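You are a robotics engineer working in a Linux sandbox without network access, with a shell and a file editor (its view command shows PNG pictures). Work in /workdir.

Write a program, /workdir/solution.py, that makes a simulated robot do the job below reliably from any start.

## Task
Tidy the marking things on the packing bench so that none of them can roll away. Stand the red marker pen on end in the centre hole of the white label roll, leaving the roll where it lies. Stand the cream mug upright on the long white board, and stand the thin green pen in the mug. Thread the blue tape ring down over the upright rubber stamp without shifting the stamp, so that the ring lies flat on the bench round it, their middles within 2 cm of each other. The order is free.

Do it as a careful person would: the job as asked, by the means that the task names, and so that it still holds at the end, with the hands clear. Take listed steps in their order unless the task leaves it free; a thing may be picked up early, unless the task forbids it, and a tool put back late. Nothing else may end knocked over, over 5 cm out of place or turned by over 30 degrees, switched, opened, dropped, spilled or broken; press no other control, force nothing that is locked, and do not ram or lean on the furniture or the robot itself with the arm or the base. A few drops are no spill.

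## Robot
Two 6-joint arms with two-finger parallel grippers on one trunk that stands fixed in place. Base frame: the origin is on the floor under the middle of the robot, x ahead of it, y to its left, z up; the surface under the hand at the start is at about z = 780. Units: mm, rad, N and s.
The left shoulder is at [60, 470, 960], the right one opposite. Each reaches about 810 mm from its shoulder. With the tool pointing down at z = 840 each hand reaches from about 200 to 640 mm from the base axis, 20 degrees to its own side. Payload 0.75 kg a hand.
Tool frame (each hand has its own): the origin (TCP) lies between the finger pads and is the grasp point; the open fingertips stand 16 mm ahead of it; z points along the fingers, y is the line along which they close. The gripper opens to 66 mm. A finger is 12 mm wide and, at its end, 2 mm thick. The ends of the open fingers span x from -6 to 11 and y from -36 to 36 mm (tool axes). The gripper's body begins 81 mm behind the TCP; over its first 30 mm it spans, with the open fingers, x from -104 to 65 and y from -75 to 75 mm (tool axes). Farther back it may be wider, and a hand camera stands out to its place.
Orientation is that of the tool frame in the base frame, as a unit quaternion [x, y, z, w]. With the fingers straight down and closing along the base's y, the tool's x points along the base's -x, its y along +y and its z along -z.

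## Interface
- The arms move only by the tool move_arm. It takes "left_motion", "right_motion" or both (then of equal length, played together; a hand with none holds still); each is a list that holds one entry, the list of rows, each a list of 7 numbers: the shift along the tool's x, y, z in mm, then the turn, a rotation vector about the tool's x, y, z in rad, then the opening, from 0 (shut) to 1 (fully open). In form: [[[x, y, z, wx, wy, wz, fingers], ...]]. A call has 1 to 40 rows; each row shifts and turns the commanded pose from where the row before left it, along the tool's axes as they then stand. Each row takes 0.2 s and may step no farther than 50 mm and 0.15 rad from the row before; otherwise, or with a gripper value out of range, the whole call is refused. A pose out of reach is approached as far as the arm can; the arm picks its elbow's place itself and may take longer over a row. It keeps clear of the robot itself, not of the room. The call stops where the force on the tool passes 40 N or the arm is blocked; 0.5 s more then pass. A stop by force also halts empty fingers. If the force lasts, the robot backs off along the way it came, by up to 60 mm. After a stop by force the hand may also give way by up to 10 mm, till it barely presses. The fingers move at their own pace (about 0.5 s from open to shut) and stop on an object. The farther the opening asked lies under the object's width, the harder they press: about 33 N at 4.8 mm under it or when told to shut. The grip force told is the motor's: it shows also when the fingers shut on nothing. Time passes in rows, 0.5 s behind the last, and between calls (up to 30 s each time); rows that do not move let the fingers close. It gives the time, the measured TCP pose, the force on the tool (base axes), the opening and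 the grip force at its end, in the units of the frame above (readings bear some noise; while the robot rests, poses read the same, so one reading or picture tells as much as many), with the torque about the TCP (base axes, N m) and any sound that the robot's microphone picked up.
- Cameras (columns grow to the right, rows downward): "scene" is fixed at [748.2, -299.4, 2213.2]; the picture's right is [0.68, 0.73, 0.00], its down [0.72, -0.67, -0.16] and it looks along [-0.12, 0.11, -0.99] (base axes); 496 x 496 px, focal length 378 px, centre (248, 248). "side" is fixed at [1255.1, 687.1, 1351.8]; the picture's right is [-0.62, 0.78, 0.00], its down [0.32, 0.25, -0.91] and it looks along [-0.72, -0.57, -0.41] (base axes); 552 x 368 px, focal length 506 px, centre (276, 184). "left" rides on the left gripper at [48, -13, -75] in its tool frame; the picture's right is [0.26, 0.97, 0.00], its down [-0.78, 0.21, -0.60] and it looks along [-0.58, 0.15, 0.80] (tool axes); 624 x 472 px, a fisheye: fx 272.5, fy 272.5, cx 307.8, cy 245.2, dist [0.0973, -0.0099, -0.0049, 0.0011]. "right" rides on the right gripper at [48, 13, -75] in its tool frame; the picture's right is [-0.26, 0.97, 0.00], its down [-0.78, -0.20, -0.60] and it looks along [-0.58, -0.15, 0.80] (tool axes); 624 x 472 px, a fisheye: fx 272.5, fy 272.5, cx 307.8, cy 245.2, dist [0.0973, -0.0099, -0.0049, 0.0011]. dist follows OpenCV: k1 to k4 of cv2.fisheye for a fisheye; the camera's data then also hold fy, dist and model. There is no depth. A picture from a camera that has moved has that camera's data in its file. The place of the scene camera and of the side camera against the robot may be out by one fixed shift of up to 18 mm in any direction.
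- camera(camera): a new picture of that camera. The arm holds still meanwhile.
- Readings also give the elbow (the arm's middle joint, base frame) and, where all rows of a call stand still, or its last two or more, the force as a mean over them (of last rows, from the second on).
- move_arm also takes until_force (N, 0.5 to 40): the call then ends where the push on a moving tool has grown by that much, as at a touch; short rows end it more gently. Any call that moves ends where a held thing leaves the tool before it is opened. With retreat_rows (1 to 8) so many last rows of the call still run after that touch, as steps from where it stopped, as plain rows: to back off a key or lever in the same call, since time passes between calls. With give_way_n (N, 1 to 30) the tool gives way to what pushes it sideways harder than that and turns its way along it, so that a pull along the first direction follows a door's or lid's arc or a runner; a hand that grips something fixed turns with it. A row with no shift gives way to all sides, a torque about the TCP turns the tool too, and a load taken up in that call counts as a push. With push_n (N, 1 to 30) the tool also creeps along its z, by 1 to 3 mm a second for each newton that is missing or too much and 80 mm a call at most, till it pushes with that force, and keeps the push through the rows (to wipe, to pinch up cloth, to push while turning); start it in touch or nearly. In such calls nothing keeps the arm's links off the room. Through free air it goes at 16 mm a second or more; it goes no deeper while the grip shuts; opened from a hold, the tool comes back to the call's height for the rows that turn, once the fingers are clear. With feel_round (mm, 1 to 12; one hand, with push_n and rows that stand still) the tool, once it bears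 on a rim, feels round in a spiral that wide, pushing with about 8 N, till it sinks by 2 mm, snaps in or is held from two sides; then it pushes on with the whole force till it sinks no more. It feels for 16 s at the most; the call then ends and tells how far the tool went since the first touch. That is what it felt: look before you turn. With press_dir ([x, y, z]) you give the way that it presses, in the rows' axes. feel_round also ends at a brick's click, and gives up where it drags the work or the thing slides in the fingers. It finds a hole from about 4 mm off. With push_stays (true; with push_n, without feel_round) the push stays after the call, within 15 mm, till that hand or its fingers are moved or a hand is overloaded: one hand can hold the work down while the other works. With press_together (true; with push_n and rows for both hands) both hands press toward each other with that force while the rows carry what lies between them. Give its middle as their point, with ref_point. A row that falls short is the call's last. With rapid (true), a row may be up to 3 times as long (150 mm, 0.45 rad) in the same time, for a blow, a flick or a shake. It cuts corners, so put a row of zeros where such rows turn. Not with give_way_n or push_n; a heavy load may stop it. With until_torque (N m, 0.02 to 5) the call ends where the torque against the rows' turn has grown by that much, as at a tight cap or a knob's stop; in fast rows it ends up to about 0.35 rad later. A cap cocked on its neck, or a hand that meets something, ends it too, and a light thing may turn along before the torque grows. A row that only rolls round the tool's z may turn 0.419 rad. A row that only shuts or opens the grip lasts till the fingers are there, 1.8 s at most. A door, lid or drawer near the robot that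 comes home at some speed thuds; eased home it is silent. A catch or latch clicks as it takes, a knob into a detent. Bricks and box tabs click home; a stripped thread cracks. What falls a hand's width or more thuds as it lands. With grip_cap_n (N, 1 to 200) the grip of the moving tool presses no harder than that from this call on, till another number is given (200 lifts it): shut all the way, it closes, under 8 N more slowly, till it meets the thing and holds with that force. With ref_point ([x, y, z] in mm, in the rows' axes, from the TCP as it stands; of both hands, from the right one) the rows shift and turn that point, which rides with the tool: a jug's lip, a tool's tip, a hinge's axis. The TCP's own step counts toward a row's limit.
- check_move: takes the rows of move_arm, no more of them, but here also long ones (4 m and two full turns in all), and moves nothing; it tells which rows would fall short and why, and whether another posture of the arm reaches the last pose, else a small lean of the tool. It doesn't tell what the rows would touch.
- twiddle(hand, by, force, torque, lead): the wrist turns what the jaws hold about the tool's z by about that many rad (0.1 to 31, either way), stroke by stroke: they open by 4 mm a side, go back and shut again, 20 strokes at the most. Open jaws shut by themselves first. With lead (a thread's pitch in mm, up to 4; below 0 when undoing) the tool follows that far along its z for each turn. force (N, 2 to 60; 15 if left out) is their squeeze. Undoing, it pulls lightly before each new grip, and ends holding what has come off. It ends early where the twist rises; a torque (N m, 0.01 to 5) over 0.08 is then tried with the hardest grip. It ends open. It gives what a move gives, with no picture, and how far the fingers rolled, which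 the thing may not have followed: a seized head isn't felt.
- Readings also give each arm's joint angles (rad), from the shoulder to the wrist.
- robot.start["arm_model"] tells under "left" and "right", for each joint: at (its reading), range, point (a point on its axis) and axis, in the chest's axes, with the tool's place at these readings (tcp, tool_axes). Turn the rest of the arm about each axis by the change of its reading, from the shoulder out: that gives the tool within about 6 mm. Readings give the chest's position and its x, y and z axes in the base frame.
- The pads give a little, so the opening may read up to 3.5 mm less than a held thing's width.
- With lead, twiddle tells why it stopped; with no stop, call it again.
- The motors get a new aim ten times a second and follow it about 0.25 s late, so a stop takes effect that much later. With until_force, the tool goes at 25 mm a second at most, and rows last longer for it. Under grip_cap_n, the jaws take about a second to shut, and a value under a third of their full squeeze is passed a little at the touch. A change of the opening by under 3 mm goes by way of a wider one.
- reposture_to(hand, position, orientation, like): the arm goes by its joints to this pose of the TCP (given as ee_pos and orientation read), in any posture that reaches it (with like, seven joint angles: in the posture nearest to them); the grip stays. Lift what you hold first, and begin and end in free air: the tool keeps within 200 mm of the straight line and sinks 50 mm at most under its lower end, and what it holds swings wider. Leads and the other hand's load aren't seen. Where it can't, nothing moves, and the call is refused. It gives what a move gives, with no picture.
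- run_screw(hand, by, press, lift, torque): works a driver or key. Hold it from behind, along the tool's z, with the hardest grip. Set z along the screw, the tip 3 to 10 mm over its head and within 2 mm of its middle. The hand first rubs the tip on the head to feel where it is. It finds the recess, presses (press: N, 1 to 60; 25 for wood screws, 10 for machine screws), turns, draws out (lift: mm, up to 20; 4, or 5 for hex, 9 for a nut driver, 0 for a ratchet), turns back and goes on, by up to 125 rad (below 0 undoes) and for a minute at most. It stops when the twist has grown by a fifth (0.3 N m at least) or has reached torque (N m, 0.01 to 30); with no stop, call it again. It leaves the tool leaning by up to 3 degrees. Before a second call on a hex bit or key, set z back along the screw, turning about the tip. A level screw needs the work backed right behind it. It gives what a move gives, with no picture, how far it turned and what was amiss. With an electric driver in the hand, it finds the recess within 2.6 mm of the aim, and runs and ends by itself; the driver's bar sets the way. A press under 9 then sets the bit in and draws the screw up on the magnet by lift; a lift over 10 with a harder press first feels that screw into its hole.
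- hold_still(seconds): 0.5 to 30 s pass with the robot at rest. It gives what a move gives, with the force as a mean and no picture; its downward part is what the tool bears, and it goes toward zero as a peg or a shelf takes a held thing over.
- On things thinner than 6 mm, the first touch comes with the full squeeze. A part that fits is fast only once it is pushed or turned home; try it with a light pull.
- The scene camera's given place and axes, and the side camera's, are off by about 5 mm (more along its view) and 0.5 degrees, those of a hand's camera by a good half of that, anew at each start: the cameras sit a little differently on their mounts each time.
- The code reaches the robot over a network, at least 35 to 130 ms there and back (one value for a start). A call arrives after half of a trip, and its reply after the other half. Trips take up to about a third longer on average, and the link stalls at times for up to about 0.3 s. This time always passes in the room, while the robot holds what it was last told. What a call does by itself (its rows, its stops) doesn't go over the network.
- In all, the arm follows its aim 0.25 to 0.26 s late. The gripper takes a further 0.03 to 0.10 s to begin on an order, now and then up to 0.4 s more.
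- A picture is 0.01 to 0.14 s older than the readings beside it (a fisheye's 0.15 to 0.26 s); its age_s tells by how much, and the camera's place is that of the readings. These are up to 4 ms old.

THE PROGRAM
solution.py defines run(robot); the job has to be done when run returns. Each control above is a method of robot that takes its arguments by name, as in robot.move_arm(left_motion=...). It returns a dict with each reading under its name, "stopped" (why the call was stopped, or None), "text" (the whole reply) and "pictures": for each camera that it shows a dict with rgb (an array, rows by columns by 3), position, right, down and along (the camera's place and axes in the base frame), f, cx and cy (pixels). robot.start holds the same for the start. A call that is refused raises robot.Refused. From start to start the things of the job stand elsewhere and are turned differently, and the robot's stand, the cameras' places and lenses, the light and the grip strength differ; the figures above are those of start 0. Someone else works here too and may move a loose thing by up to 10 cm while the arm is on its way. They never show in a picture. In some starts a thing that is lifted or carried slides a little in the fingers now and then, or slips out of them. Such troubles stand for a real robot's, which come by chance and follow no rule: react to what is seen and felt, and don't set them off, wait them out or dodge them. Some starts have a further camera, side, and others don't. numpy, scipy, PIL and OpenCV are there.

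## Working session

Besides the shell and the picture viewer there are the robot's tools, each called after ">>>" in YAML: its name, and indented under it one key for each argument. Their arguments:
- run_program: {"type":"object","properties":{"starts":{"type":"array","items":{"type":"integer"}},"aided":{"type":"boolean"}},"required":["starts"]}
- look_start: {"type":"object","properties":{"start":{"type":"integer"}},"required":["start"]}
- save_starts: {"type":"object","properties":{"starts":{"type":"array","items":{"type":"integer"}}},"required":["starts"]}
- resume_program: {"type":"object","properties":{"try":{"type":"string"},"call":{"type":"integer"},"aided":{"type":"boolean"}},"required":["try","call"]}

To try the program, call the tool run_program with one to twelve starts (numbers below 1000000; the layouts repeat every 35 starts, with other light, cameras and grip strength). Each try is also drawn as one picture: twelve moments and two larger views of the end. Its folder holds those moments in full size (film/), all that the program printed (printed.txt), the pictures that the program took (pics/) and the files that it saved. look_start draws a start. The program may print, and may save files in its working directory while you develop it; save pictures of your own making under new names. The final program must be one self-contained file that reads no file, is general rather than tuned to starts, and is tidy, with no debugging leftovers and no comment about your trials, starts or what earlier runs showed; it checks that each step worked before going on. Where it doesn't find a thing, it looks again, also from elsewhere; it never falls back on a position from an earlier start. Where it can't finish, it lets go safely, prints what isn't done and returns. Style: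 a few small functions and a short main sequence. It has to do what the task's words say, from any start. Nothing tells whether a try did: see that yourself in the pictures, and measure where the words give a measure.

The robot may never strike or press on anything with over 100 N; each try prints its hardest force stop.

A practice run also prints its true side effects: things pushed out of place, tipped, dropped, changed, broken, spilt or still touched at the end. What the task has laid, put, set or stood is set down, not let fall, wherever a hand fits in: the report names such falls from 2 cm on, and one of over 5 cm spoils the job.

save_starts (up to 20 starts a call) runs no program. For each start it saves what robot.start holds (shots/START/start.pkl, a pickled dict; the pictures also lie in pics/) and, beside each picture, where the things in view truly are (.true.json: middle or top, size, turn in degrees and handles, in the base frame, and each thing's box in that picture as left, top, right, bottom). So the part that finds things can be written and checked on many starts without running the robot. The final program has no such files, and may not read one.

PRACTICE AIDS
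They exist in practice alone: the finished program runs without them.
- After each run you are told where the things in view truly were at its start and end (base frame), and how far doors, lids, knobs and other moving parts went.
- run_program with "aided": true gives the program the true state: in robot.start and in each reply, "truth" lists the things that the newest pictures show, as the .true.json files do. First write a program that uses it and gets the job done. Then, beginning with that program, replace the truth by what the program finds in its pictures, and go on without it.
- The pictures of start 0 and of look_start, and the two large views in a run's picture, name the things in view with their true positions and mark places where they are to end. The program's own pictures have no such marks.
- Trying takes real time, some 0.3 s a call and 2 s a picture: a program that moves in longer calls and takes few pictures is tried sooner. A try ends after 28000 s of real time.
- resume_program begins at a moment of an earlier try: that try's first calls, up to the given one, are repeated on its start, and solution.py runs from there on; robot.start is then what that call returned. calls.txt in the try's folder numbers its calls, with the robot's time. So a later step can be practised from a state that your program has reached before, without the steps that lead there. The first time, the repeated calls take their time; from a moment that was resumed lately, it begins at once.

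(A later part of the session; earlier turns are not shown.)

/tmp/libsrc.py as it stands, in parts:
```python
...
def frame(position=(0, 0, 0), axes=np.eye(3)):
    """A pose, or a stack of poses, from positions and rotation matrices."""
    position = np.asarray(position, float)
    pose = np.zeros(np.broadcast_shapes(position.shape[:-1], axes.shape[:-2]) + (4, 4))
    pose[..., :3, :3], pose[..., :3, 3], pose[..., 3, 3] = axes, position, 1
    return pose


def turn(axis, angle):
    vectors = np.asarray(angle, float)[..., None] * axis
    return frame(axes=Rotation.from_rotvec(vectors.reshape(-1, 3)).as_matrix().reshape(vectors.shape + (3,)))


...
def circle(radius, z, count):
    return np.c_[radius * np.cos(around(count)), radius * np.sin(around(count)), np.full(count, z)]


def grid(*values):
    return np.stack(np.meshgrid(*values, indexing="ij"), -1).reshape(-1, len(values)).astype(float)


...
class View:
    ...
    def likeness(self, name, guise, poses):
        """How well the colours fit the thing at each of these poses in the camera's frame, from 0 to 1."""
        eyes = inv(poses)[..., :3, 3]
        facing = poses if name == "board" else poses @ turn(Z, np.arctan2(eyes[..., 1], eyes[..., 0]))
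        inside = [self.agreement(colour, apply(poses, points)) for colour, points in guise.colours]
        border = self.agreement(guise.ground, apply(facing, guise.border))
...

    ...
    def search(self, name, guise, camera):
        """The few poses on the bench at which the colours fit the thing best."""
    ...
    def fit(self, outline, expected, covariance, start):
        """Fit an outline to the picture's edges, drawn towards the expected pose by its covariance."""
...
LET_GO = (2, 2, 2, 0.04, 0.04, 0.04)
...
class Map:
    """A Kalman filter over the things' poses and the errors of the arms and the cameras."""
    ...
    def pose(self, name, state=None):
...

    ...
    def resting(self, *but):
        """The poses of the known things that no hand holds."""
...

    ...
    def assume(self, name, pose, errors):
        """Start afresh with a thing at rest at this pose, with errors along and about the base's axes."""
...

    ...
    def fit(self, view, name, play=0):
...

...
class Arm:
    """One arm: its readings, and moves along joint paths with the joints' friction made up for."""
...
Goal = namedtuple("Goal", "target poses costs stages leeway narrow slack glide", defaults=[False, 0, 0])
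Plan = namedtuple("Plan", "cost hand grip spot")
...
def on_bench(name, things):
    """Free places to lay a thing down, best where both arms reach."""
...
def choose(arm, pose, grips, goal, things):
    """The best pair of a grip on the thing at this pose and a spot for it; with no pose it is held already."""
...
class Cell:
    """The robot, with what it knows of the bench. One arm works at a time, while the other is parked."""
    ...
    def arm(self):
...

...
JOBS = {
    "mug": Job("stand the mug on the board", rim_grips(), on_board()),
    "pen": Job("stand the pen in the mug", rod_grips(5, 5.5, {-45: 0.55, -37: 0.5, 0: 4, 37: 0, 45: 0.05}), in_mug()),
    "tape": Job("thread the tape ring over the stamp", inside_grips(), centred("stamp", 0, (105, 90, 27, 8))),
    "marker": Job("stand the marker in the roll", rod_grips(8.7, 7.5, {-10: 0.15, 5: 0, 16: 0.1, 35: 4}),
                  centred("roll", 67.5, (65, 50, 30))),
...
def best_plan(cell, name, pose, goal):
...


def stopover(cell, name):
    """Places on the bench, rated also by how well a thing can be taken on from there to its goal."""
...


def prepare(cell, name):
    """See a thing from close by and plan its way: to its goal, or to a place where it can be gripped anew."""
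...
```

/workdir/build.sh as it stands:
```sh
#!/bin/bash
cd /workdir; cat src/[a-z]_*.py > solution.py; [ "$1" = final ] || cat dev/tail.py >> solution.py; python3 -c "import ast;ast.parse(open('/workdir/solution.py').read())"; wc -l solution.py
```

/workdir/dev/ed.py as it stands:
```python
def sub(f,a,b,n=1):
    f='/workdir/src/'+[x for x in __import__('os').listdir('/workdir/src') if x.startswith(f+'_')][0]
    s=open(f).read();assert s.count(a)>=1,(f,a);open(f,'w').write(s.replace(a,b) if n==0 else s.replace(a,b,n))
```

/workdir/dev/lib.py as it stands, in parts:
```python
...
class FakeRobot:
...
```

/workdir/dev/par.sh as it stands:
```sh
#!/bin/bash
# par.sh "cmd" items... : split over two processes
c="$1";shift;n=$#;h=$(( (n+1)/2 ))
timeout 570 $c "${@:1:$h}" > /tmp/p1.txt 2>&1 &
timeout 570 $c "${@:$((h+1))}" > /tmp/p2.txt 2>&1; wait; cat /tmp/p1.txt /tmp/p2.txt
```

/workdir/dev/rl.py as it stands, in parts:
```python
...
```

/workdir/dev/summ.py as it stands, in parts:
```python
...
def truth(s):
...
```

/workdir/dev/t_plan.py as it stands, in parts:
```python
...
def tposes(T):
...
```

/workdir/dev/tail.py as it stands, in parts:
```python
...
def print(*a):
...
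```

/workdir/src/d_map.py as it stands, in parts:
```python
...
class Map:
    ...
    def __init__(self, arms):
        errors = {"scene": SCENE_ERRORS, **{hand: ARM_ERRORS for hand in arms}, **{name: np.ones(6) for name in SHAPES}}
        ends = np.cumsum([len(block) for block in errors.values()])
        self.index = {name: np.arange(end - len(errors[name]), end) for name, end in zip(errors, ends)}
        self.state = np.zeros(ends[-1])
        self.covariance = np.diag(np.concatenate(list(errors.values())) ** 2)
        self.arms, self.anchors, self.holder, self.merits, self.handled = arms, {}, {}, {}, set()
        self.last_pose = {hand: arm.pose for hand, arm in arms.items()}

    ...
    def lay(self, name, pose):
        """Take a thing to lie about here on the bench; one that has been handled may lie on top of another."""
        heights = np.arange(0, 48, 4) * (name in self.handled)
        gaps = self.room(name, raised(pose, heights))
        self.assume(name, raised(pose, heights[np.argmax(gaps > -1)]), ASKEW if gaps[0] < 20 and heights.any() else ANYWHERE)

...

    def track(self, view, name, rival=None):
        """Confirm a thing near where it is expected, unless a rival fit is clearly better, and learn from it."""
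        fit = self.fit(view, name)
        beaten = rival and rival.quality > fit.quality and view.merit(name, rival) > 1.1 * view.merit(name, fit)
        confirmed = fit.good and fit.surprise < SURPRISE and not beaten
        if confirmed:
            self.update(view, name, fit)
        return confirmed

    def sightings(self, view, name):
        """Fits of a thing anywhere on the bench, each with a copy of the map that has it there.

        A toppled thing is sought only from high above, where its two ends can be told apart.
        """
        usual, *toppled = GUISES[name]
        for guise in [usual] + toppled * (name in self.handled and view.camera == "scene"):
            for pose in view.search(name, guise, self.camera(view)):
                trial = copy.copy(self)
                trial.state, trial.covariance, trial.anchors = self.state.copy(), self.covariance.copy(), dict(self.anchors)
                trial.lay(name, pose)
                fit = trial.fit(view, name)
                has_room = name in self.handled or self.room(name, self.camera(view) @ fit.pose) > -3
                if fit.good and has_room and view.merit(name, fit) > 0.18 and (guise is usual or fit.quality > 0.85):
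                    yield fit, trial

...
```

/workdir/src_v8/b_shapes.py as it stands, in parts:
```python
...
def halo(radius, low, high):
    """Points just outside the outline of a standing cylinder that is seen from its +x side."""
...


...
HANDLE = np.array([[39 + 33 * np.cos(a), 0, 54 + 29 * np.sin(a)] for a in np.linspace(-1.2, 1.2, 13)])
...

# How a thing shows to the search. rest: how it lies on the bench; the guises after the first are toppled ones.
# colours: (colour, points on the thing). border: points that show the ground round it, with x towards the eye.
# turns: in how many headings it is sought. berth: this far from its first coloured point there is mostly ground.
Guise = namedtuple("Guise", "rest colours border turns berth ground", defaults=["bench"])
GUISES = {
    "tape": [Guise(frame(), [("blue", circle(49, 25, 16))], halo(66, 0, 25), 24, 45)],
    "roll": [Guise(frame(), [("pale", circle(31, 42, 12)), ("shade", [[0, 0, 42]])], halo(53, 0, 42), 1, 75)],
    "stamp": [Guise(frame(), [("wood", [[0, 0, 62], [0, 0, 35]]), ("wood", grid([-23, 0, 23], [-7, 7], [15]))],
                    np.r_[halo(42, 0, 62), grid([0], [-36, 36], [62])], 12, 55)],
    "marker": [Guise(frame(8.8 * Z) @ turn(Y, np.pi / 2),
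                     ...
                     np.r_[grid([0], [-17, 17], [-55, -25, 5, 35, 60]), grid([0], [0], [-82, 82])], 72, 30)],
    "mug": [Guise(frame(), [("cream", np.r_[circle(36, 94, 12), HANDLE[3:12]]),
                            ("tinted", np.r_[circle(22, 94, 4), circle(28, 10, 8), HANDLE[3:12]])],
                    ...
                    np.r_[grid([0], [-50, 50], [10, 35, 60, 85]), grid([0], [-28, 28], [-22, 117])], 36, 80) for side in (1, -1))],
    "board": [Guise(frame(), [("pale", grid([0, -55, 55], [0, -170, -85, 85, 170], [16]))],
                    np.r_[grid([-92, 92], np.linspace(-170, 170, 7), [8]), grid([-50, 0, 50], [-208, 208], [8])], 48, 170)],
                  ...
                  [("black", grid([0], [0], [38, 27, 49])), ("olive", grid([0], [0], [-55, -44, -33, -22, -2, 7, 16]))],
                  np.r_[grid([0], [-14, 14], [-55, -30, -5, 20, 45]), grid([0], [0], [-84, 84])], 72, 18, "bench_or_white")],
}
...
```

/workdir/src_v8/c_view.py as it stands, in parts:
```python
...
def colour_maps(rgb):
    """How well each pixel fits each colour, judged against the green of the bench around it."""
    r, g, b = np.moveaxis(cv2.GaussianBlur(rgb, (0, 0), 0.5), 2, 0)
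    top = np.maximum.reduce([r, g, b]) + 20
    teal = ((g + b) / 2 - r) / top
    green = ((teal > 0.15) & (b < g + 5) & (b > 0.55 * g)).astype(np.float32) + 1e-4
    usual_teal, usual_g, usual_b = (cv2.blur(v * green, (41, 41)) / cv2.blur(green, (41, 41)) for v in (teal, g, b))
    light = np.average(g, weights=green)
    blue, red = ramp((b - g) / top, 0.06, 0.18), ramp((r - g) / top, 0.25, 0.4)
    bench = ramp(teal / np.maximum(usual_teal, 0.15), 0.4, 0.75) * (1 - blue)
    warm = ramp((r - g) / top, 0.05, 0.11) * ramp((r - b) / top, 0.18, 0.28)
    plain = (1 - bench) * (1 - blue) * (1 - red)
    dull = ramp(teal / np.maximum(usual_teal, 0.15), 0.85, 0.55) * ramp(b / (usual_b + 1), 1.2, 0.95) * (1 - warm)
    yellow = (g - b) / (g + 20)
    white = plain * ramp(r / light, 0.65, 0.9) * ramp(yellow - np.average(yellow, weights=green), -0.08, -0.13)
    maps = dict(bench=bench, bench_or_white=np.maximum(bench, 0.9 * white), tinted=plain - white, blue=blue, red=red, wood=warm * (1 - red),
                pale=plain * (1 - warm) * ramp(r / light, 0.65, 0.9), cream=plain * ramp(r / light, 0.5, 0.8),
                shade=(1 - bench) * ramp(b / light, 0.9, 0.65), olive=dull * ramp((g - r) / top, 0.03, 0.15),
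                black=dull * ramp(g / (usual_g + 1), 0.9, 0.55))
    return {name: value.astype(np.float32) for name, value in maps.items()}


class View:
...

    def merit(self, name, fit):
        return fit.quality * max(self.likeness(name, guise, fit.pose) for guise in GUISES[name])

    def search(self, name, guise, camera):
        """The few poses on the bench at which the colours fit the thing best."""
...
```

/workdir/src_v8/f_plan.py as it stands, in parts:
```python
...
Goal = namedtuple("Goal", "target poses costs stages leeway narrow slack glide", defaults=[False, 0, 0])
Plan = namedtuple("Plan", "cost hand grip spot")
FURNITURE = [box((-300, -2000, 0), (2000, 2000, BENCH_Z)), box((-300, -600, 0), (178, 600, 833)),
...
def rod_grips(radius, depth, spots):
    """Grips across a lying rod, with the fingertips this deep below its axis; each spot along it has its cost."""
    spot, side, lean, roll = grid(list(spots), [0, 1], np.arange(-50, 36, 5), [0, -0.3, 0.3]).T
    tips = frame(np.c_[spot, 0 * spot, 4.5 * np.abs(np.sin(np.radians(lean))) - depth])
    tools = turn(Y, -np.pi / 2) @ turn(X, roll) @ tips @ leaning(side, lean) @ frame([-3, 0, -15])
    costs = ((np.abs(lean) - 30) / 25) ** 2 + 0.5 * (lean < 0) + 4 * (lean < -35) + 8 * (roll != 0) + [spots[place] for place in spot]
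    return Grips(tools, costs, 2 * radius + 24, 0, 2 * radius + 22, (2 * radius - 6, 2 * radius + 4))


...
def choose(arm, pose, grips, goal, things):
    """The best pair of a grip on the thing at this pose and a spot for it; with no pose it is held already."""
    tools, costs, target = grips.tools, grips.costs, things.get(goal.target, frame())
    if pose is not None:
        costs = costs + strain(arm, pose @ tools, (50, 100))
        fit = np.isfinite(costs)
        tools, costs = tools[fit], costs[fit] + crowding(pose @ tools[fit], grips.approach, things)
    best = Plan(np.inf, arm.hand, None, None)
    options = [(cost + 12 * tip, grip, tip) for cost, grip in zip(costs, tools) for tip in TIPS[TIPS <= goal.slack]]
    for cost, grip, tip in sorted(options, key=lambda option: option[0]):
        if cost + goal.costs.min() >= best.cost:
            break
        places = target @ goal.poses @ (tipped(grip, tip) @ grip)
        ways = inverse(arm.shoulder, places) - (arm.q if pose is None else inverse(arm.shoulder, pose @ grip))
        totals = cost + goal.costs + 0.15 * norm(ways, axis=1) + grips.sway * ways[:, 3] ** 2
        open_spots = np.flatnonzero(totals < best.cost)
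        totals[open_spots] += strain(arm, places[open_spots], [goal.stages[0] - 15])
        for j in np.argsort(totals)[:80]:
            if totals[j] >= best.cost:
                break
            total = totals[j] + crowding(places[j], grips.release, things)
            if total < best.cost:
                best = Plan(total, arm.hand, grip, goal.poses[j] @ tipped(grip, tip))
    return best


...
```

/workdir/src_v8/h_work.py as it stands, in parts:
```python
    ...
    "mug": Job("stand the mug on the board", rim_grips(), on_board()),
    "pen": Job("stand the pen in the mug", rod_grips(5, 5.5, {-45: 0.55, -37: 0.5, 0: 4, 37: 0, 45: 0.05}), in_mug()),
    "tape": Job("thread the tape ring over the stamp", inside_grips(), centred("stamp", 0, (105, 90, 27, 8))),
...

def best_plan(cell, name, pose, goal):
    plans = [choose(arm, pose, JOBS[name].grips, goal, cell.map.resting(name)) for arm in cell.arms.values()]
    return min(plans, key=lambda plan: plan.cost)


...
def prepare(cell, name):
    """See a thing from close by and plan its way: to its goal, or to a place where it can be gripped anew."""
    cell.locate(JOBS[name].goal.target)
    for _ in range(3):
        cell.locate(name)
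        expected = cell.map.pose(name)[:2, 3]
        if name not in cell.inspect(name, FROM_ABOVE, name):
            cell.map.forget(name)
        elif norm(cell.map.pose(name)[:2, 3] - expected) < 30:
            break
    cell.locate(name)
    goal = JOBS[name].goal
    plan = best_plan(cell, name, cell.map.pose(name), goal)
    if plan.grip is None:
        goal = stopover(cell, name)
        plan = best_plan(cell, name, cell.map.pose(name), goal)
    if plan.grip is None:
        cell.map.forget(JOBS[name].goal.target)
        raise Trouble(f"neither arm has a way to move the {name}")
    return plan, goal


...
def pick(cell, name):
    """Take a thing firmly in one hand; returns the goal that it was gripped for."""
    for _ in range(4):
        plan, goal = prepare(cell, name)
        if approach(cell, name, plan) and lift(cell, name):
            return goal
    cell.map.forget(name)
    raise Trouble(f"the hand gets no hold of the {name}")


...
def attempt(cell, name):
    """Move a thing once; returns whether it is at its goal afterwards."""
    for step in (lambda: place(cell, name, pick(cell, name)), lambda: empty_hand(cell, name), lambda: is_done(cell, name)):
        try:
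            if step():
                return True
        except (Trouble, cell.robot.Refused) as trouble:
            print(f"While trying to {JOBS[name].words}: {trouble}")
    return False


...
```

```bash
cd /workdir/dev; cat > /tmp/e.py <<'E'
from ed import sub
s=open('/workdir/src/b_shapes.py').read()
a=s.index('    "mug": [Guise');b=s.index('    "board": [Guise')
sub('b',s[a:b],'''    "mug": [Guise(frame(), [("cream", np.r_[circle(36, 94, 12), HANDLE[3:12]]), ("thing", MUG_INSIDE)], halo(50, 0, 95), 6, 100),
            Guise(frame(), [("cream", circle(36, 94, 12)), ("tinted", np.r_[MUG_INSIDE, HANDLE[3:12]])],
                  halo(50, 0, 95), 12, 100, "bench_or_white"),
            *(Guise(frame(39 * Z) @ turn(X, side * np.pi / 2) @ turn(Z, -side * 0.48) @ frame(-47 * Z),
                    [("cream", np.r_[[47 * Z], circle(34, 6, 8), circle(34, 90, 8), HANDLE[2:11]])],
                    np.r_[grid([0], [-50, 50], [10, 35, 60, 85]), grid([0], [-28, 28], [-22, 117])], 36, 80, toppled=True)
              for side in (1, -1))],
''')
sub('b','''grid([0], [0], [-84, 84])], 72, 18, "bench_or_white")],''','''grid([0], [0], [-84, 84])], 72, 18, ground)
            for ground in ("bench", "bench_or_white")],''')
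sub('b','''Guise = namedtuple("Guise", "rest colours border turns berth ground", defaults=["bench"])
''','''Guise = namedtuple("Guise", "rest colours border turns berth ground toppled", defaults=["bench", False])
MUG_INSIDE = np.r_[circle(22, 94, 4), circle(28, 10, 8)]
''')
sub('b','''# How a thing shows to the search. rest: how it lies on the bench; the guises after the first are toppled ones.
''','''# How a thing shows to the search: first as usual, then as it may after a mishap. rest: how it lies on the bench.
''')
sub('c','tinted=plain - white,','thing=plain, tinted=plain - white,')
sub('c','''    def merit(self, name, fit):
        return fit.quality * max(self.likeness(name, guise, fit.pose) for guise in GUISES[name])

''','')
sub('d','view.merit(name,','self.merit(view, name,',0)
sub('d','''    def track(self''','''    def guises(self, name):
        return GUISES[name] if name in self.disturbed else GUISES[name][:1]

    def merit(self, view, name, fit):
        return fit.quality * max(view.likeness(name, guise, fit.pose) for guise in self.guises(name))

    def track(self''')
sub('d','''        usual, *toppled = GUISES[name]
        for guise in [usual] + toppled * (name in self.handled and view.camera == "scene"):
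''','''        for guise in (guise for guise in self.guises(name) if view.camera == "scene" or not guise.toppled):
''')
sub('d','(guise is usual or fit.quality > 0.85)','(fit.quality > 0.85 or not guise.toppled)')
sub('d','self.handled','self.disturbed',0)
sub('d','one that has been handled may lie on top of another','a disturbed one may lie on another or lean on it')
sub('h','''            print(f"While trying''','''            cell.map.disturbed.add(name)
            print(f"While trying''')
# plans
sub('f','"cost hand grip spot")','"cost hand goal grip spot")')
sub('f','Plan(np.inf, arm.hand, None, None)','Plan(np.inf, arm.hand, goal, None, None)')
sub('f','Plan(total, arm.hand, grip,','Plan(total, arm.hand, goal, grip,')
sub('f','''TIPS =''','''# A plan that costs more than this is a last resort.
AWKWARD = 8
TIPS =''')
sub('f','''    spot, side, lean, roll = grid(list(spots), [0, 1], np.arange(-50, 36, 5), [0, -0.3, 0.3]).T
''','''    spot, side, lean, roll = np.r_[grid(list(spots), [0, 1], np.arange(-50, 36, 5), [0]),
                                   grid(list(spots), [0, 1], np.arange(-45, 31, 15), [-0.3, 0.3])].T
''')
sub('f','4 * (lean < -35) + 8 * (roll != 0)','AWKWARD * ((lean < -35) | (roll != 0))')
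sub('h','-37: 0.5, 0: 4,','-37: 0.5, 0: AWKWARD,')
sub('h','''    goal = JOBS[name].goal
    plan = best_plan(cell, name, cell.map.pose(name), goal)
    if plan.grip is None:
        goal = stopover(cell, name)
        plan = best_plan(cell, name, cell.map.pose(name), goal)
''','''    plan = best_plan(cell, name, cell.map.pose(name), JOBS[name].goal)
    if plan.cost > AWKWARD:
        plan = best_plan(cell, name, cell.map.pose(name), plan.goal, stopover(cell, name))
''')
sub('h','''def best_plan(cell, name, pose, goal):
    plans = [choose(arm, pose, JOBS[name].grips, goal, cell.map.resting(name)) for arm in cell.arms.values()]
''','''def best_plan(cell, name, pose, *goals):
    things = cell.map.resting(name)
    plans = [choose(arm, pose, JOBS[name].grips, goal, things) for goal in goals for arm in cell.arms.values()]
''')
sub('h','    return plan, goal\n','    return plan\n')
sub('h','plan, goal = prepare(','plan = prepare(')
sub('h','            return goal\n','            return plan.goal\n')
E
PYTHONPATH=. python3 /tmp/e.py; sed -i 's/\.handled/.disturbed/' *.py *.sh; cat > t_prep.py <<'E'
from t_plan import *
for s in map(int,sys.argv[2:]):
    P=tposes(truth(s));R=FakeRobot(s);c=Cell.__new__(Cell);c.arms={h:Arm(R,h) for h in('left','right')};c.map=Map(c.arms)
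    if 'stamp' not in P: P['stamp']=frame([450,0,780])@turn(Z,np.pi/2)
    for n in P: c.map.assume(n,P[n],LET_GO)
    c.inspect=lambda n,*a:{n}
    for n in sys.argv[1].split(','):
      for k in range(3):
        t=time.time();p=prepare(c,n);c.map.assume(n,c.map.resting().get(p.goal.target,frame())@p.spot,LET_GO)
        print(s,n,p.hand[0],p.goal.target,round(p.cost,1),f'{time.time()-t:.1f}s',flush=True)
        if p.goal.target: break
    if s==9: t=time.time();stopover(c,'mug');print('mug stopover',time.time()-t)
E
./par.sh "python3 t_prep.py mug,pen,marker" 11 17 9
```

```text
11 mug l board 2.7 1.5s
11 pen r None 4.2 27.1s
11 pen l mug 0.9 0.7s
11 marker l roll 0.5 0.1s
17 mug l board 4.5 2.5s
17 pen l mug 1.8 0.9s
17 marker l None 3.0 27.6s
17 marker r roll 0.9 0.6s
9 mug l board 6.3 2.9s
9 pen l mug 1.5 0.3s
9 marker l None 5.3 26.1s
9 marker r roll 0.9 0.2s
mug stopover 233.0295374393463
```

```bash
cd /workdir/dev; cat > /tmp/e.py <<'E'
from ed import sub
sub('h','''    bench = on_bench(name, cell.map.resting(name))
    some = np.argsort(bench.costs, kind="stable")[:250:5]
    onward = [best_plan(cell, name, pose, JOBS[name].goal).cost for pose in bench.poses[some]]
    return bench._replace(poses=bench.poses[some], costs=bench.costs[some] + onward)
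''','''    bench, goal = on_bench(name, cell.map.resting(name)), JOBS[name].goal
    bench = thinned(bench, np.argsort(bench.costs, kind="stable")[:250:5])
    goal = thinned(goal, slice(None, None, len(goal.poses) // 300 + 1))
    return bench._replace(costs=bench.costs + [best_plan(cell, name, pose, goal).cost for pose in bench.poses])
''')
sub('f','''    return Goal(None, poses[room > 15], costs[room > 15], (40 if name == "mug" else 120, 25), leeway=4)
''','''    return thinned(Goal(None, poses, costs, (40 if name == "mug" else 120, 25), leeway=4), room > 15)


def thinned(goal, kept):
    return goal._replace(poses=goal.poses[kept], costs=goal.costs[kept])
''')
E
PYTHONPATH=. python3 /tmp/e.py; ./par.sh "python3 t_prep.py mug,pen,marker" 11 9;  V= timeout 300 ./par.sh "python3 t_refind.py mug" onboard:0 029_start105:15 029_start106:11 029_start109:13 013_start14:11 034_start108:5,8,11 | cut -c1-90 | sed 's/array//; s/ left//' | awk '{printf "%s | ", $0} NR%2==0{print ""}'; python3 t_refind.py pen 029_start110:23,24,26; cd ..; ./build.sh
```

```text
11 mug l board 2.7 1.9s
11 pen r None 4.2 18.5s
11 pen l mug 0.9 0.7s
11 marker l roll 0.5 0.2s
9 mug l board 6.3 2.8s
9 pen l mug 1.5 0.4s
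9 marker l None 5.3 30.6s
9 marker r roll 0.9 0.3s
mug stopover 49.18300104141235
Traceback (most recent call last): |   File "/workdir/dev/t_refind.py", line 18, in <module> | 
  File "/tmp/libsrc.py", line 668, in sightings |     fit = trial.fit(view, name) | 
  File "/workdir/dev/t_refind.py", line 14, in f |     P=s.camera(view)@r.pose;log.append(f"({apply(P,[0,0,47*(n=='mug')])[0].round().astype( | 
                                                                                           | AttributeError: 'View' object has no attribute 'merit' | 
Traceback (most recent call last): |   File "/workdir/dev/t_refind.py", line 18, in <module> | 
  File "/tmp/libsrc.py", line 668, in sightings |     fit = trial.fit(view, name) | 
  File "/workdir/dev/t_refind.py", line 14, in f |     P=s.camera(view)@r.pose;log.append(f"({apply(P,[0,0,47*(n=='mug')])[0].round().astype( | 
                                                                                           | AttributeError: 'View' object has no attribute 'merit' | 
1374 solution.pyTraceback (most recent call last):
  File "/workdir/dev/t_refind.py", line 18, in <module>
    ok=c.map.find(v,name);Map.fit=_f
  File "/tmp/libsrc.py", line 675, in find
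    fit, trial = max(self.sightings(view, name), key=lambda found: self.merit(view, name, found[0]), default=(None, None))
                 ~~~^^^^^^^^^^^^^^^^^^^^^^^^^^^^^^^^^^^^^^^^^^^^^^^^^^^^^^^^^^^^^^^^^^^^^^^^^^^^^^^^^^^^^^^^^^^^^^^^^^^^^^
  File "/tmp/libsrc.py", line 668, in sightings
    fit = trial.fit(view, name)
  File "/workdir/dev/t_refind.py", line 14, in f
    P=s.camera(view)@r.pose;log.append(f"({apply(P,[0,0,47*(n=='mug')])[0].round().astype(int).tolist()} t{np.degrees(np.arccos(P[2,2])):.0f} h{np.degrees(np.arctan2(P[1,2],P[0,2])):.0f} q{r.quality:.2f} m{view.merit(n,r):.2f}{'' if r.good else '!'})".replace(', ',','))
                                                                                                                                                                                                              ^^^^^^^^^^
AttributeError: 'View' object has no attribute 'merit'
```

>>> run_program:
  starts: [113,114,115,116,117,118,119,120,121,122,123,124]
  aided: true

```text
start 113: the program ran to its end; ended at 232 s after 111 calls; force stops 0; side effects: none; picture: runs/038_start113/film.png
truly, at the start (base frame, mm): marker pen middle [235.0, 248.0, 789.0], turned 91.0 degrees; large label roll middle [394.0, 68.0, 801.0], turned 88.0 degrees; mug middle [438.0, 326.0, 827.0], turned -12.0 degrees; stop board middle [737.0, 160.0, 789.0], turned -171.0 degrees; pen middle [270.0, 76.0, 785.0], turned 148.0 degrees; masking tape middle [314.0, -158.0, 792.0], turned -7.0 degrees; packing bench top top [550.0, -390.0, 780.0], turned -90.0 degrees; rubber stamp middle [427.0, -49.0, 819.0], turned -90.0 degrees; backing paper strip middle [485.0, 50.0, 780.0], its own corners [[457.0, 132.0, 780.0], [484.0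, -36.0, 781.0], [513.0, -32.0, 781.0], [487.0, 136.0, 780.0]], 100% lying open
truly, at the end (base frame, mm): marker pen middle [392.0, 70.0, 847.0], turned -112.0 degrees; large label roll middle [394.0, 68.0, 801.0], turned 88.0 degrees; mug middle [718.0, 293.0, 845.0], turned 63.0 degrees; stop board middle [737.0, 160.0, 789.0], turned -171.0 degrees; pen middle [718.0, 257.0, 870.0], turned -63.0 degrees; masking tape middle [428.0, -49.0, 792.0], turned -18.0 degrees; packing bench top top [550.0, -390.0, 780.0], turned -90.0 degrees
truly, parts that move: bulb box flap turns from 0 (shut) to 150 (open) degrees: 0 at the start, 0 to 0 on the way, 0 at the end; bulb box flap turns from 0 (shut) to 150 (open) degrees: 0 at the start, 0 to 0 on the way, 0 at the end; bulb box flap turns from 0 (shut) to 150 (open) degrees: 0 at the start, 0 to 0 on the way, 0 at the end
picks  mug pen tape marker

start 114: the program ran to its end; ended at 295 s after 134 calls; force stops 0; side effects: none; picture: runs/038_start114/film.png
truly, at the start (base frame, mm): marker pen middle [339.0, 114.0, 789.0], turned -87.0 degrees; large label roll middle [410.0, 100.0, 801.0], turned -90.0 degrees; mug middle [275.0, 420.0, 827.0], turned 167.0 degrees; stop board middle [732.0, 127.0, 789.0], turned 150.0 degrees; pen middle [255.0, -4.0, 785.0], turned 87.0 degrees; masking tape middle [304.0, -269.0, 792.0], turned 167.0 degrees; packing bench top top [550.0, -390.0, 780.0], turned -90.0 degrees; rubber stamp middle [414.0, -161.0, 819.0], turned -90.0 degrees; backing paper strip middle [485.0, 50.0, 780.0], its own corners [[457.0, 132.0, 780.0], [484.0, -36.0, 781.0], [513.0, -32.0, 781.0], [487.0, 136.0, 780.0]], 100% lying open
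truly, at the end (base frame, mm): marker pen middle [409.0, 103.0, 847.0], turned -122.0 degrees; large label roll middle [410.0, 100.0, 801.0], turned -90.0 degrees; mug middle [710.0, 97.0, 844.0], turned -89.0 degrees; stop board middle [732.0, 127.0, 789.0], turned 150.0 degrees; pen middle [688.0, 118.0, 870.0], turned 168.0 degrees; masking tape middle [413.0, -161.0, 792.0], turned 153.0 degrees; packing bench top top [550.0, -390.0, 780.0], turned -90.0 degrees
truly, parts that move: bulb box flap turns from 0 (shut) to 150 (open) degrees: 0 at the start, 0 to 0 on the way, 0 at the end; bulb box flap turns from 0 (shut) to 150 (open) degrees: 0 at the start, 0 to 0 on the way, 0 at the end; bulb box flap turns from 0 (shut) to 150 (open) degrees: 0 at the start, 0 to 0 on the way, 0 at the end; bulb box flap turns from 0 (shut) to 150 (open) degrees: 0 at the start, 0 to 0 on the way, 0 at the end
picks  mug mug pen tape marker marker

start 115: the program ran to its end; ended at 256 s after 124 calls; force stops 0; side effects: none; picture: runs/038_start115/film.png
truly, at the start (base frame, mm): marker pen middle [295.0, 184.0, 789.0], turned -141.0 degrees; large label roll middle [403.0, 70.0, 801.0], turned -92.0 degrees; mug middle [421.0, 394.0, 827.0], turned -150.0 degrees; stop board middle [701.0, 106.0, 788.0], turned -161.0 degrees; pen middle [274.0, 26.0, 785.0], turned -61.0 degrees; masking tape middle [450.0, -197.0, 792.0], turned 94.0 degrees; packing bench top top [550.0, -390.0, 780.0], turned -90.0 degrees; rubber stamp middle [400.0, -59.0, 819.0], turned -90.0 degrees; backing paper strip middle [485.0, 50.0, 780.0], its own corners [[457.0, 132.0, 780.0], [484.0, -36.0, 781.0], [513.0, -32.0, 781.0], [487.0, 136.0, 780.0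]], 100% lying open
truly, at the end (base frame, mm): marker pen middle [403.0, 72.0, 847.0], turned -116.0 degrees; large label roll middle [403.0, 70.0, 801.0], turned -92.0 degrees; mug middle [661.0, 198.0, 843.0], turned -79.0 degrees; stop board middle [701.0, 106.0, 788.0], turned -161.0 degrees; pen middle [663.0, 195.0, 870.0], turned -80.0 degrees; masking tape middle [400.0, -58.0, 792.0], turned 89.0 degrees; packing bench top top [550.0, -390.0, 780.0], turned -90.0 degrees
truly, parts that move: bulb box flap turns from 0 (shut) to 150 (open) degrees: 0 at the start, 0 to 0 on the way, 0 at the end; bulb box flap turns from 0 (shut) to 150 (open) degrees: 0 at the start, 0 to 0 on the way, 0 at the end; bulb box flap turns from 0 (shut) to 150 (open) degrees: 0 at the start, 0 to 0 on the way, 0 at the end; bulb box flap turns from 0 (shut) to 150 (open) degrees: 0 at the start, 0 to 0 on the way, 0 at the end
#33 e pen in the mug: the left arm stopped in row 14 (left hand): the held thing left the tool
picks  mug pen pen tape marker

start 116: the program ran to its end; ended at 290 s after 134 calls; force stops 0; side effects: none; picture: runs/038_start116/film.png
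truly, at the start (base frame, mm): marker pen middle [263.0, 143.0, 789.0], turned 38.0 degrees; large label roll middle [365.0, -7.0, 801.0], turned 36.0 degrees; mug middle [338.0, 317.0, 827.0], turned 136.0 degrees; stop board middle [701.0, 49.0, 789.0], turned -161.0 degrees; pen middle [269.0, -205.0, 785.0], turned 142.0 degrees; masking tape middle [394.0, -397.0, 792.0], turned -74.0 degrees; packing bench top top [550.0, -490.0, 780.0], turned -90.0 degrees; rubber stamp middle [504.0, -234.0, 819.0], turned -90.0 degrees; backing paper strip middle [485.0, -50.0, 780.0], its own corners [[457.0, 32.0, 780.0], [484.0, -136.0, 781.0], [513.0, -132.0, 781.0], [487.0, 36.0, 780.0]], 100% lying open
truly, at the end (base frame, mm): marker pen middle [361.0, -3.0, 847.0], turned -118.0 degrees; large label roll middle [365.0, -7.0, 801.0], turned 36.0 degrees; mug middle [671.0, 159.0, 845.0], turned 18.0 degrees; stop board middle [701.0, 49.0, 789.0], turned -161.0 degrees; pen middle [666.0, 134.0, 870.0], turned -66.0 degrees; masking tape middle [502.0, -234.0, 792.0], turned -48.0 degrees; packing bench top top [550.0, -490.0, 780.0], turned -90.0 degrees
truly, parts that move: bulb box flap turns from 0 (shut) to 150 (open) degrees: 0 at the start, 0 to 0 on the way, 0 at the end; bulb box flap turns from 0 (shut) to 150 (open) degrees: 0 at the start, 0 to 0 on the way, 0 at the end; bulb box flap turns from 0 (shut) to 150 (open) degrees: 0 at the start, 0 to 0 on the way, 0 at the end; cartoner's emergency stop slides from 0 (shut) to 8 (open) mm: 0 at the start, 0 to 0 on the way, 0 at the end; bulb box flap turns from 0 (shut) to 150 (open) degrees: 0 at the start, 0 to 0 on the way, 0 at the end; bulb box flap turns from 0 (shut) to 150 (open) degrees: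 0 at the start, 0 to 0 on the way, 0 at the end
picks  mug mug pen pen tape marker

start 117: the program ran to its end; ended at 225 s after 109 calls; force stops 0; side effects: none; picture: runs/038_start117/film.png
truly, at the start (base frame, mm): marker pen middle [282.0, 205.0, 789.0], turned -73.0 degrees; large label roll middle [443.0, 42.0, 801.0], turned 105.0 degrees; mug middle [406.0, 376.0, 827.0], turned 75.0 degrees; stop board middle [719.0, 196.0, 789.0], turned -90.0 degrees; pen middle [310.0, -82.0, 785.0], turned 1.0 degrees; masking tape middle [398.0, -379.0, 792.0], turned -107.0 degrees; packing bench top top [600.0, -440.0, 780.0], turned -90.0 degrees; rubber stamp middle [460.0, -92.0, 819.0], turned -90.0 degrees; backing paper strip middle [535.0, 0.0, 780.0], its own corners [[507.0, 82.0, 780.0], [534.0, -86.0, 781.0], [563.0, -82.0, 781.0], [537.0, 86.0, 780.0]], 100% lying open
truly, at the end (base frame, mm): marker pen middle [442.0, 44.0, 847.0], turned -86.0 degrees; large label roll middle [443.0, 42.0, 801.0], turned 105.0 degrees; mug middle [616.0, 191.0, 844.0], turned -1.0 degrees; stop board middle [719.0, 196.0, 789.0], turned -90.0 degrees; pen middle [614.0, 172.0, 871.0], turned 130.0 degrees; masking tape middle [460.0, -92.0, 792.0], turned -117.0 degrees; packing bench top top [600.0, -440.0, 780.0], turned -90.0 degrees
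picks  mug pen tape marker

start 118: the program ran to its end; ended at 217 s after 113 calls; force stops 0; side effects: none; picture: runs/038_start118/film.png
truly, at the start (base frame, mm): marker pen middle [282.0, 239.0, 789.0], turned -45.0 degrees; large label roll middle [410.0, 63.0, 801.0], turned 94.0 degrees; mug middle [422.0, 438.0, 827.0], turned -3.0 degrees; stop board middle [765.0, 217.0, 788.0], turned 84.0 degrees; pen middle [303.0, 49.0, 785.0], turned -97.0 degrees; masking tape middle [344.0, -207.0, 792.0], turned 34.0 degrees; packing bench top top [550.0, -390.0, 780.0], turned -90.0 degrees; rubber stamp middle [377.0, -84.0, 819.0], turned -90.0 degrees; backing paper strip middle [485.0, 50.0, 780.0], its own corners [[457.0, 132.0, 780.0], [484.0, -36.0, 781.0], [513.0, -32.0, 781.0], [487.0, 136.0, 780.0]], 100% lying open
truly, at the end (base frame, mm): marker pen middle [408.0, 65.0, 847.0], turned -122.0 degrees; large label roll middle [410.0, 63.0, 801.0], turned 94.0 degrees; mug middle [656.0, 216.0, 843.0], turned -80.0 degrees; stop board middle [765.0, 217.0, 788.0], turned 83.0 degrees; pen middle [661.0, 238.0, 861.0], turned -125.0 degrees; masking tape middle [377.0, -84.0, 792.0], turned 49.0 degrees; packing bench top top [550.0, -390.0, 780.0], turned -90.0 degrees
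truly, parts that move: bulb box flap turns from 0 (shut) to 150 (open) degrees: 0 at the start, 0 to 0 on the way, 0 at the end; bulb box flap turns from 0 (shut) to 150 (open) degrees: 0 at the start, 0 to 0 on the way, 0 at the end; bulb box flap turns from 0 (shut) to 150 (open) degrees: 0 at the start, 0 to 0 on the way, 0 at the end
picks  mug mug pen tape marker

start 119: the program ran to its end; ended at 191 s after 98 calls; force stops 0; side effects: none; picture: runs/038_start119/film.png
truly, at the start (base frame, mm): marker pen middle [300.0, 304.0, 789.0], turned 63.0 degrees; large label roll middle [409.0, 59.0, 801.0], turned 95.0 degrees; mug middle [468.0, 381.0, 827.0], turned -153.0 degrees; stop board middle [645.0, 138.0, 789.0], turned 177.0 degrees; pen middle [297.0, -48.0, 785.0], turned 71.0 degrees; masking tape middle [266.0, -299.0, 792.0], turned -28.0 degrees; packing bench top top [550.0, -390.0, 780.0], turned -90.0 degrees; rubber stamp middle [407.0, -131.0, 819.0], turned -90.0 degrees; backing paper strip middle [485.0, 50.0, 780.0], its own corners [[457.0, 132.0, 780.0], [484.0, -36.0, 781.0], [513.0, -32.0, 781.0], [487.0, 136.0, 780.0]], 100% lying open
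truly, at the end (base frame, mm): marker pen middle [407.0, 61.0, 847.0], turned -102.0 degrees; large label roll middle [409.0, 59.0, 801.0], turned 95.0 degrees; mug middle [657.0, 223.0, 845.0], turned -78.0 degrees; stop board middle [645.0, 138.0, 789.0], turned 177.0 degrees; pen middle [668.0, 257.0, 871.0], turned 46.0 degrees; masking tape middle [406.0, -131.0, 792.0], turned -2.0 degrees; packing bench top top [550.0, -390.0, 780.0], turned -90.0 degrees
truly, parts that move: bulb box flap turns from 0 (shut) to 150 (open) degrees: 0 at the start, 0 to 0 on the way, 0 at the end; bulb box flap turns from 0 (shut) to 150 (open) degrees: 0 at the start, 0 to 0 on the way, 0 at the end; bulb box flap turns from 0 (shut) to 150 (open) degrees: 0 at the start, 0 to 0 on the way, 0 at the end
picks  mug pen tape marker

start 120: the program ran to its end; ended at 214 s after 101 calls; force stops 0; side effects: none; picture: runs/038_start120/film.png
truly, at the start (base frame, mm): marker pen middle [391.0, 293.0, 789.0], turned 179.0 degrees; large label roll middle [429.0, 89.0, 801.0], turned 1.0 degrees; mug middle [521.0, 459.0, 827.0], turned 101.0 degrees; stop board middle [757.0, 177.0, 789.0], turned -128.0 degrees; pen middle [314.0, -55.0, 785.0], turned -40.0 degrees; masking tape middle [504.0, -226.0, 792.0], turned 163.0 degrees; packing bench top top [600.0, -390.0, 780.0], turned -90.0 degrees; rubber stamp middle [485.0, -107.0, 819.0], turned -90.0 degrees; backing paper strip middle [535.0, 50.0, 780.0], its own corners [[507.0, 132.0, 780.0], [534.0, -36.0, 781.0], [563.0, -32.0, 781.0], [537.0, 136.0, 780.0]], 100% lying open
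truly, at the end (base frame, mm): marker pen middle [428.0, 92.0, 847.0], turned -107.0 degrees; large label roll middle [429.0, 89.0, 801.0], turned 1.0 degrees; mug middle [681.0, 255.0, 845.0], turned 22.0 degrees; stop board middle [757.0, 177.0, 789.0], turned -128.0 degrees; pen middle [650.0, 264.0, 872.0], turned -46.0 degrees; masking tape middle [486.0, -107.0, 792.0], turned 155.0 degrees; packing bench top top [600.0, -390.0, 780.0], turned -90.0 degrees
truly, parts that move: bulb box flap turns from 0 (shut) to 150 (open) degrees: 0 at the start, 0 to 0 on the way, 0 at the end
picks  mug pen tape marker

start 121: the program ran to its end; ended at 262 s after 132 calls; force stops 0; side effects: none; picture: runs/038_start121/film.png
truly, at the start (base frame, mm): marker pen middle [268.0, 275.0, 789.0], turned -115.0 degrees; large label roll middle [397.0, 49.0, 801.0], turned 90.0 degrees; mug middle [450.0, 226.0, 827.0], turned 162.0 degrees; stop board middle [737.0, 110.0, 788.0], turned 91.0 degrees; pen middle [296.0, 6.0, 785.0], turned 84.0 degrees; masking tape middle [334.0, -173.0, 792.0], turned 180.0 degrees; packing bench top top [550.0, -390.0, 780.0], turned -90.0 degrees; rubber stamp middle [358.0, -61.0, 819.0], turned -90.0 degrees; backing paper strip middle [485.0, 50.0, 780.0], its own corners [[457.0, 132.0, 780.0], [484.0, -36.0, 781.0], [513.0, -32.0, 781.0], [487.0, 136.0, 780.0]], 100% lying open
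truly, at the end (base frame, mm): marker pen middle [397.0, 54.0, 847.0], turned -114.0 degrees; large label roll middle [397.0, 49.0, 801.0], turned 90.0 degrees; mug middle [618.0, 100.0, 843.0], turned -87.0 degrees; stop board middle [737.0, 110.0, 788.0], turned 91.0 degrees; pen middle [596.0, 121.0, 870.0], turned 172.0 degrees; masking tape middle [358.0, -59.0, 792.0], turned -176.0 degrees; packing bench top top [550.0, -390.0, 780.0], turned -90.0 degrees
truly, parts that move: bulb box flap turns from 0 (shut) to 150 (open) degrees: 0 at the start, 0 to 0 on the way, 0 at the end; bulb box flap turns from 0 (shut) to 150 (open) degrees: 0 at the start, 0 to 0 on the way, 0 at the end; bulb box flap turns from 0 (shut) to 150 (open) degrees: 0 at the start, 0 to 0 on the way, 0 at the end; bulb box flap turns from 0 (shut) to 150 (open) degrees: 0 at the start, 0 to 0 on the way, 0 at the end
picks  mug mug pen pen tape marker

start 122: the program ran to its end; ended at 297 s after 127 calls; force stops 0; side effects: none; picture: runs/038_start122/film.png
truly, at the start (base frame, mm): marker pen middle [245.0, 282.0, 789.0], turned 130.0 degrees; large label roll middle [409.0, 44.0, 801.0], turned 1.0 degrees; mug middle [413.0, 417.0, 827.0], turned -24.0 degrees; stop board middle [729.0, 132.0, 789.0], turned -14.0 degrees; pen middle [280.0, 46.0, 785.0], turned 154.0 degrees; masking tape middle [295.0, -271.0, 792.0], turned -111.0 degrees; packing bench top top [550.0, -390.0, 780.0], turned -90.0 degrees; rubber stamp middle [452.0, -187.0, 819.0], turned -90.0 degrees; backing paper strip middle [485.0, 50.0, 780.0], its own corners [[457.0, 132.0, 780.0], [484.0, -36.0, 781.0], [513.0, -32.0, 781.0], [487.0, 136.0, 780.0]], 100%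 lying open
truly, at the end (base frame, mm): marker pen middle [408.0, 44.0, 847.0], turned 19.0 degrees; large label roll middle [409.0, 44.0, 801.0], turned 1.0 degrees; mug middle [762.0, 253.0, 845.0], turned 18.0 degrees; stop board middle [729.0, 132.0, 789.0], turned -14.0 degrees; pen middle [724.0, 256.0, 872.0], turned 166.0 degrees; masking tape middle [451.0, -184.0, 792.0], turned -86.0 degrees; packing bench top top [550.0, -390.0, 780.0], turned -90.0 degrees
truly, parts that move: bulb box flap turns from 0 (shut) to 150 (open) degrees: 0 at the start, 0 to 0 on the way, 0 at the end; bulb box flap turns from 0 (shut) to 150 (open) degrees: 0 at the start, 0 to 0 on the way, 0 at the end; bulb box flap turns from 0 (shut) to 150 (open) degrees: 0 at the start, 0 to 0 on the way, 0 at the end; bulb box flap turns from 0 (shut) to 150 (open) degrees: 0 at the start, 0 to 0 on the way, 0 at the end
picks  mug pen tape marker marker

start 123: the program ran to its end; ended at 199 s after 105 calls; force stops 1, the hardest at 40 N; side effects: none; picture: runs/038_start123/film.png
truly, at the start (base frame, mm): marker pen middle [261.0, 267.0, 789.0], turned -131.0 degrees; large label roll middle [388.0, 43.0, 801.0], turned 68.0 degrees; mug middle [488.0, 429.0, 827.0], turned 14.0 degrees; stop board middle [723.0, 82.0, 789.0], turned 9.0 degrees; pen middle [258.0, -52.0, 785.0], turned 45.0 degrees; masking tape middle [358.0, -320.0, 792.0], turned -159.0 degrees; packing bench top top [550.0, -440.0, 780.0], turned -90.0 degrees; rubber stamp middle [364.0, -99.0, 819.0], turned -90.0 degrees; backing paper strip middle [485.0, 0.0, 780.0], its own corners [[457.0, 82.0, 780.0], [484.0, -86.0, 781.0], [513.0, -82.0, 781.0], [487.0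, 86.0, 780.0]], 100% lying open
truly, at the end (base frame, mm): marker pen middle [391.0, 45.0, 847.0], turned -116.0 degrees; large label roll middle [388.0, 43.0, 801.0], turned 68.0 degrees; mug middle [709.0, 196.0, 845.0], turned -44.0 degrees; stop board middle [723.0, 82.0, 789.0], turned 9.0 degrees; pen middle [676.0, 199.0, 871.0], turned -160.0 degrees; masking tape middle [365.0, -100.0, 792.0], turned -114.0 degrees; packing bench top top [550.0, -440.0, 780.0], turned -90.0 degrees
truly, parts that move: cartoner's emergency stop slides from 0 (shut) to 8 (open) mm: 0 at the start, 0 to 0 on the way, 0 at the end; bulb box flap turns from 0 (shut) to 150 (open) degrees: 0 at the start, 0 to 0 on the way, 0 at the end; bulb box flap turns from 0 (shut) to 150 (open) degrees: 0 at the start, 0 to 0 on the way, 0 at the end; bulb box flap turns from 0 (shut) to 150 (open) degrees: 0 at the start, 0 to 0 on the way, 0 at the end
picks  mug pen tape marker

start 124: the program ran to its end; ended at 238 s after 110 calls; force stops 0; side effects: none; picture: runs/038_start124/film.png
truly, at the start (base frame, mm): marker pen middle [363.0, 156.0, 789.0], turned 71.0 degrees; large label roll middle [460.0, 150.0, 801.0], turned -90.0 degrees; mug middle [391.0, 484.0, 827.0], turned -69.0 degrees; stop board middle [724.0, 139.0, 788.0], turned 147.0 degrees; pen middle [301.0, 17.0, 785.0], turned -170.0 degrees; masking tape middle [354.0, -251.0, 792.0], turned -86.0 degrees; packing bench top top [600.0, -340.0, 780.0], turned -90.0 degrees; rubber stamp middle [386.0, -131.0, 819.0], turned -90.0 degrees; backing paper strip middle [535.0, 100.0, 780.0], its own corners [[507.0, 182.0, 780.0], [534.0, 14.0, 781.0], [563.0, 18.0, 781.0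], [537.0, 186.0, 780.0]], 100% lying open
truly, at the end (base frame, mm): marker pen middle [457.0, 146.0, 847.0], turned 42.0 degrees; large label roll middle [460.0, 150.0, 801.0], turned -90.0 degrees; mug middle [686.0, 67.0, 843.0], turned -10.0 degrees; stop board middle [724.0, 139.0, 788.0], turned 147.0 degrees; pen middle [652.0, 86.0, 870.0], turned 133.0 degrees; masking tape middle [386.0, -130.0, 792.0], turned -80.0 degrees; packing bench top top [600.0, -340.0, 780.0], turned -90.0 degrees; paper scrap middle [519.0, -718.0, 780.0], turned -90.0 degrees
truly, parts that move: bulb box flap turns from 0 (shut) to 150 (open) degrees: 0 at the start, 0 to 0 on the way, 0 at the end; bulb box flap turns from 0 (shut) to 150 (open) degrees: 0 at the start, 0 to 0 on the way, 0 at the end; bulb box flap turns from 0 (shut) to 150 (open) degrees: 0 at the start, 0 to 0 on the way, 0 at the end; bulb box flap turns from 0 (shut) to 150 (open) degrees: 0 at the start, 0 to 0 on the way, 0 at the end
picks  mug mug pen tape marker
```

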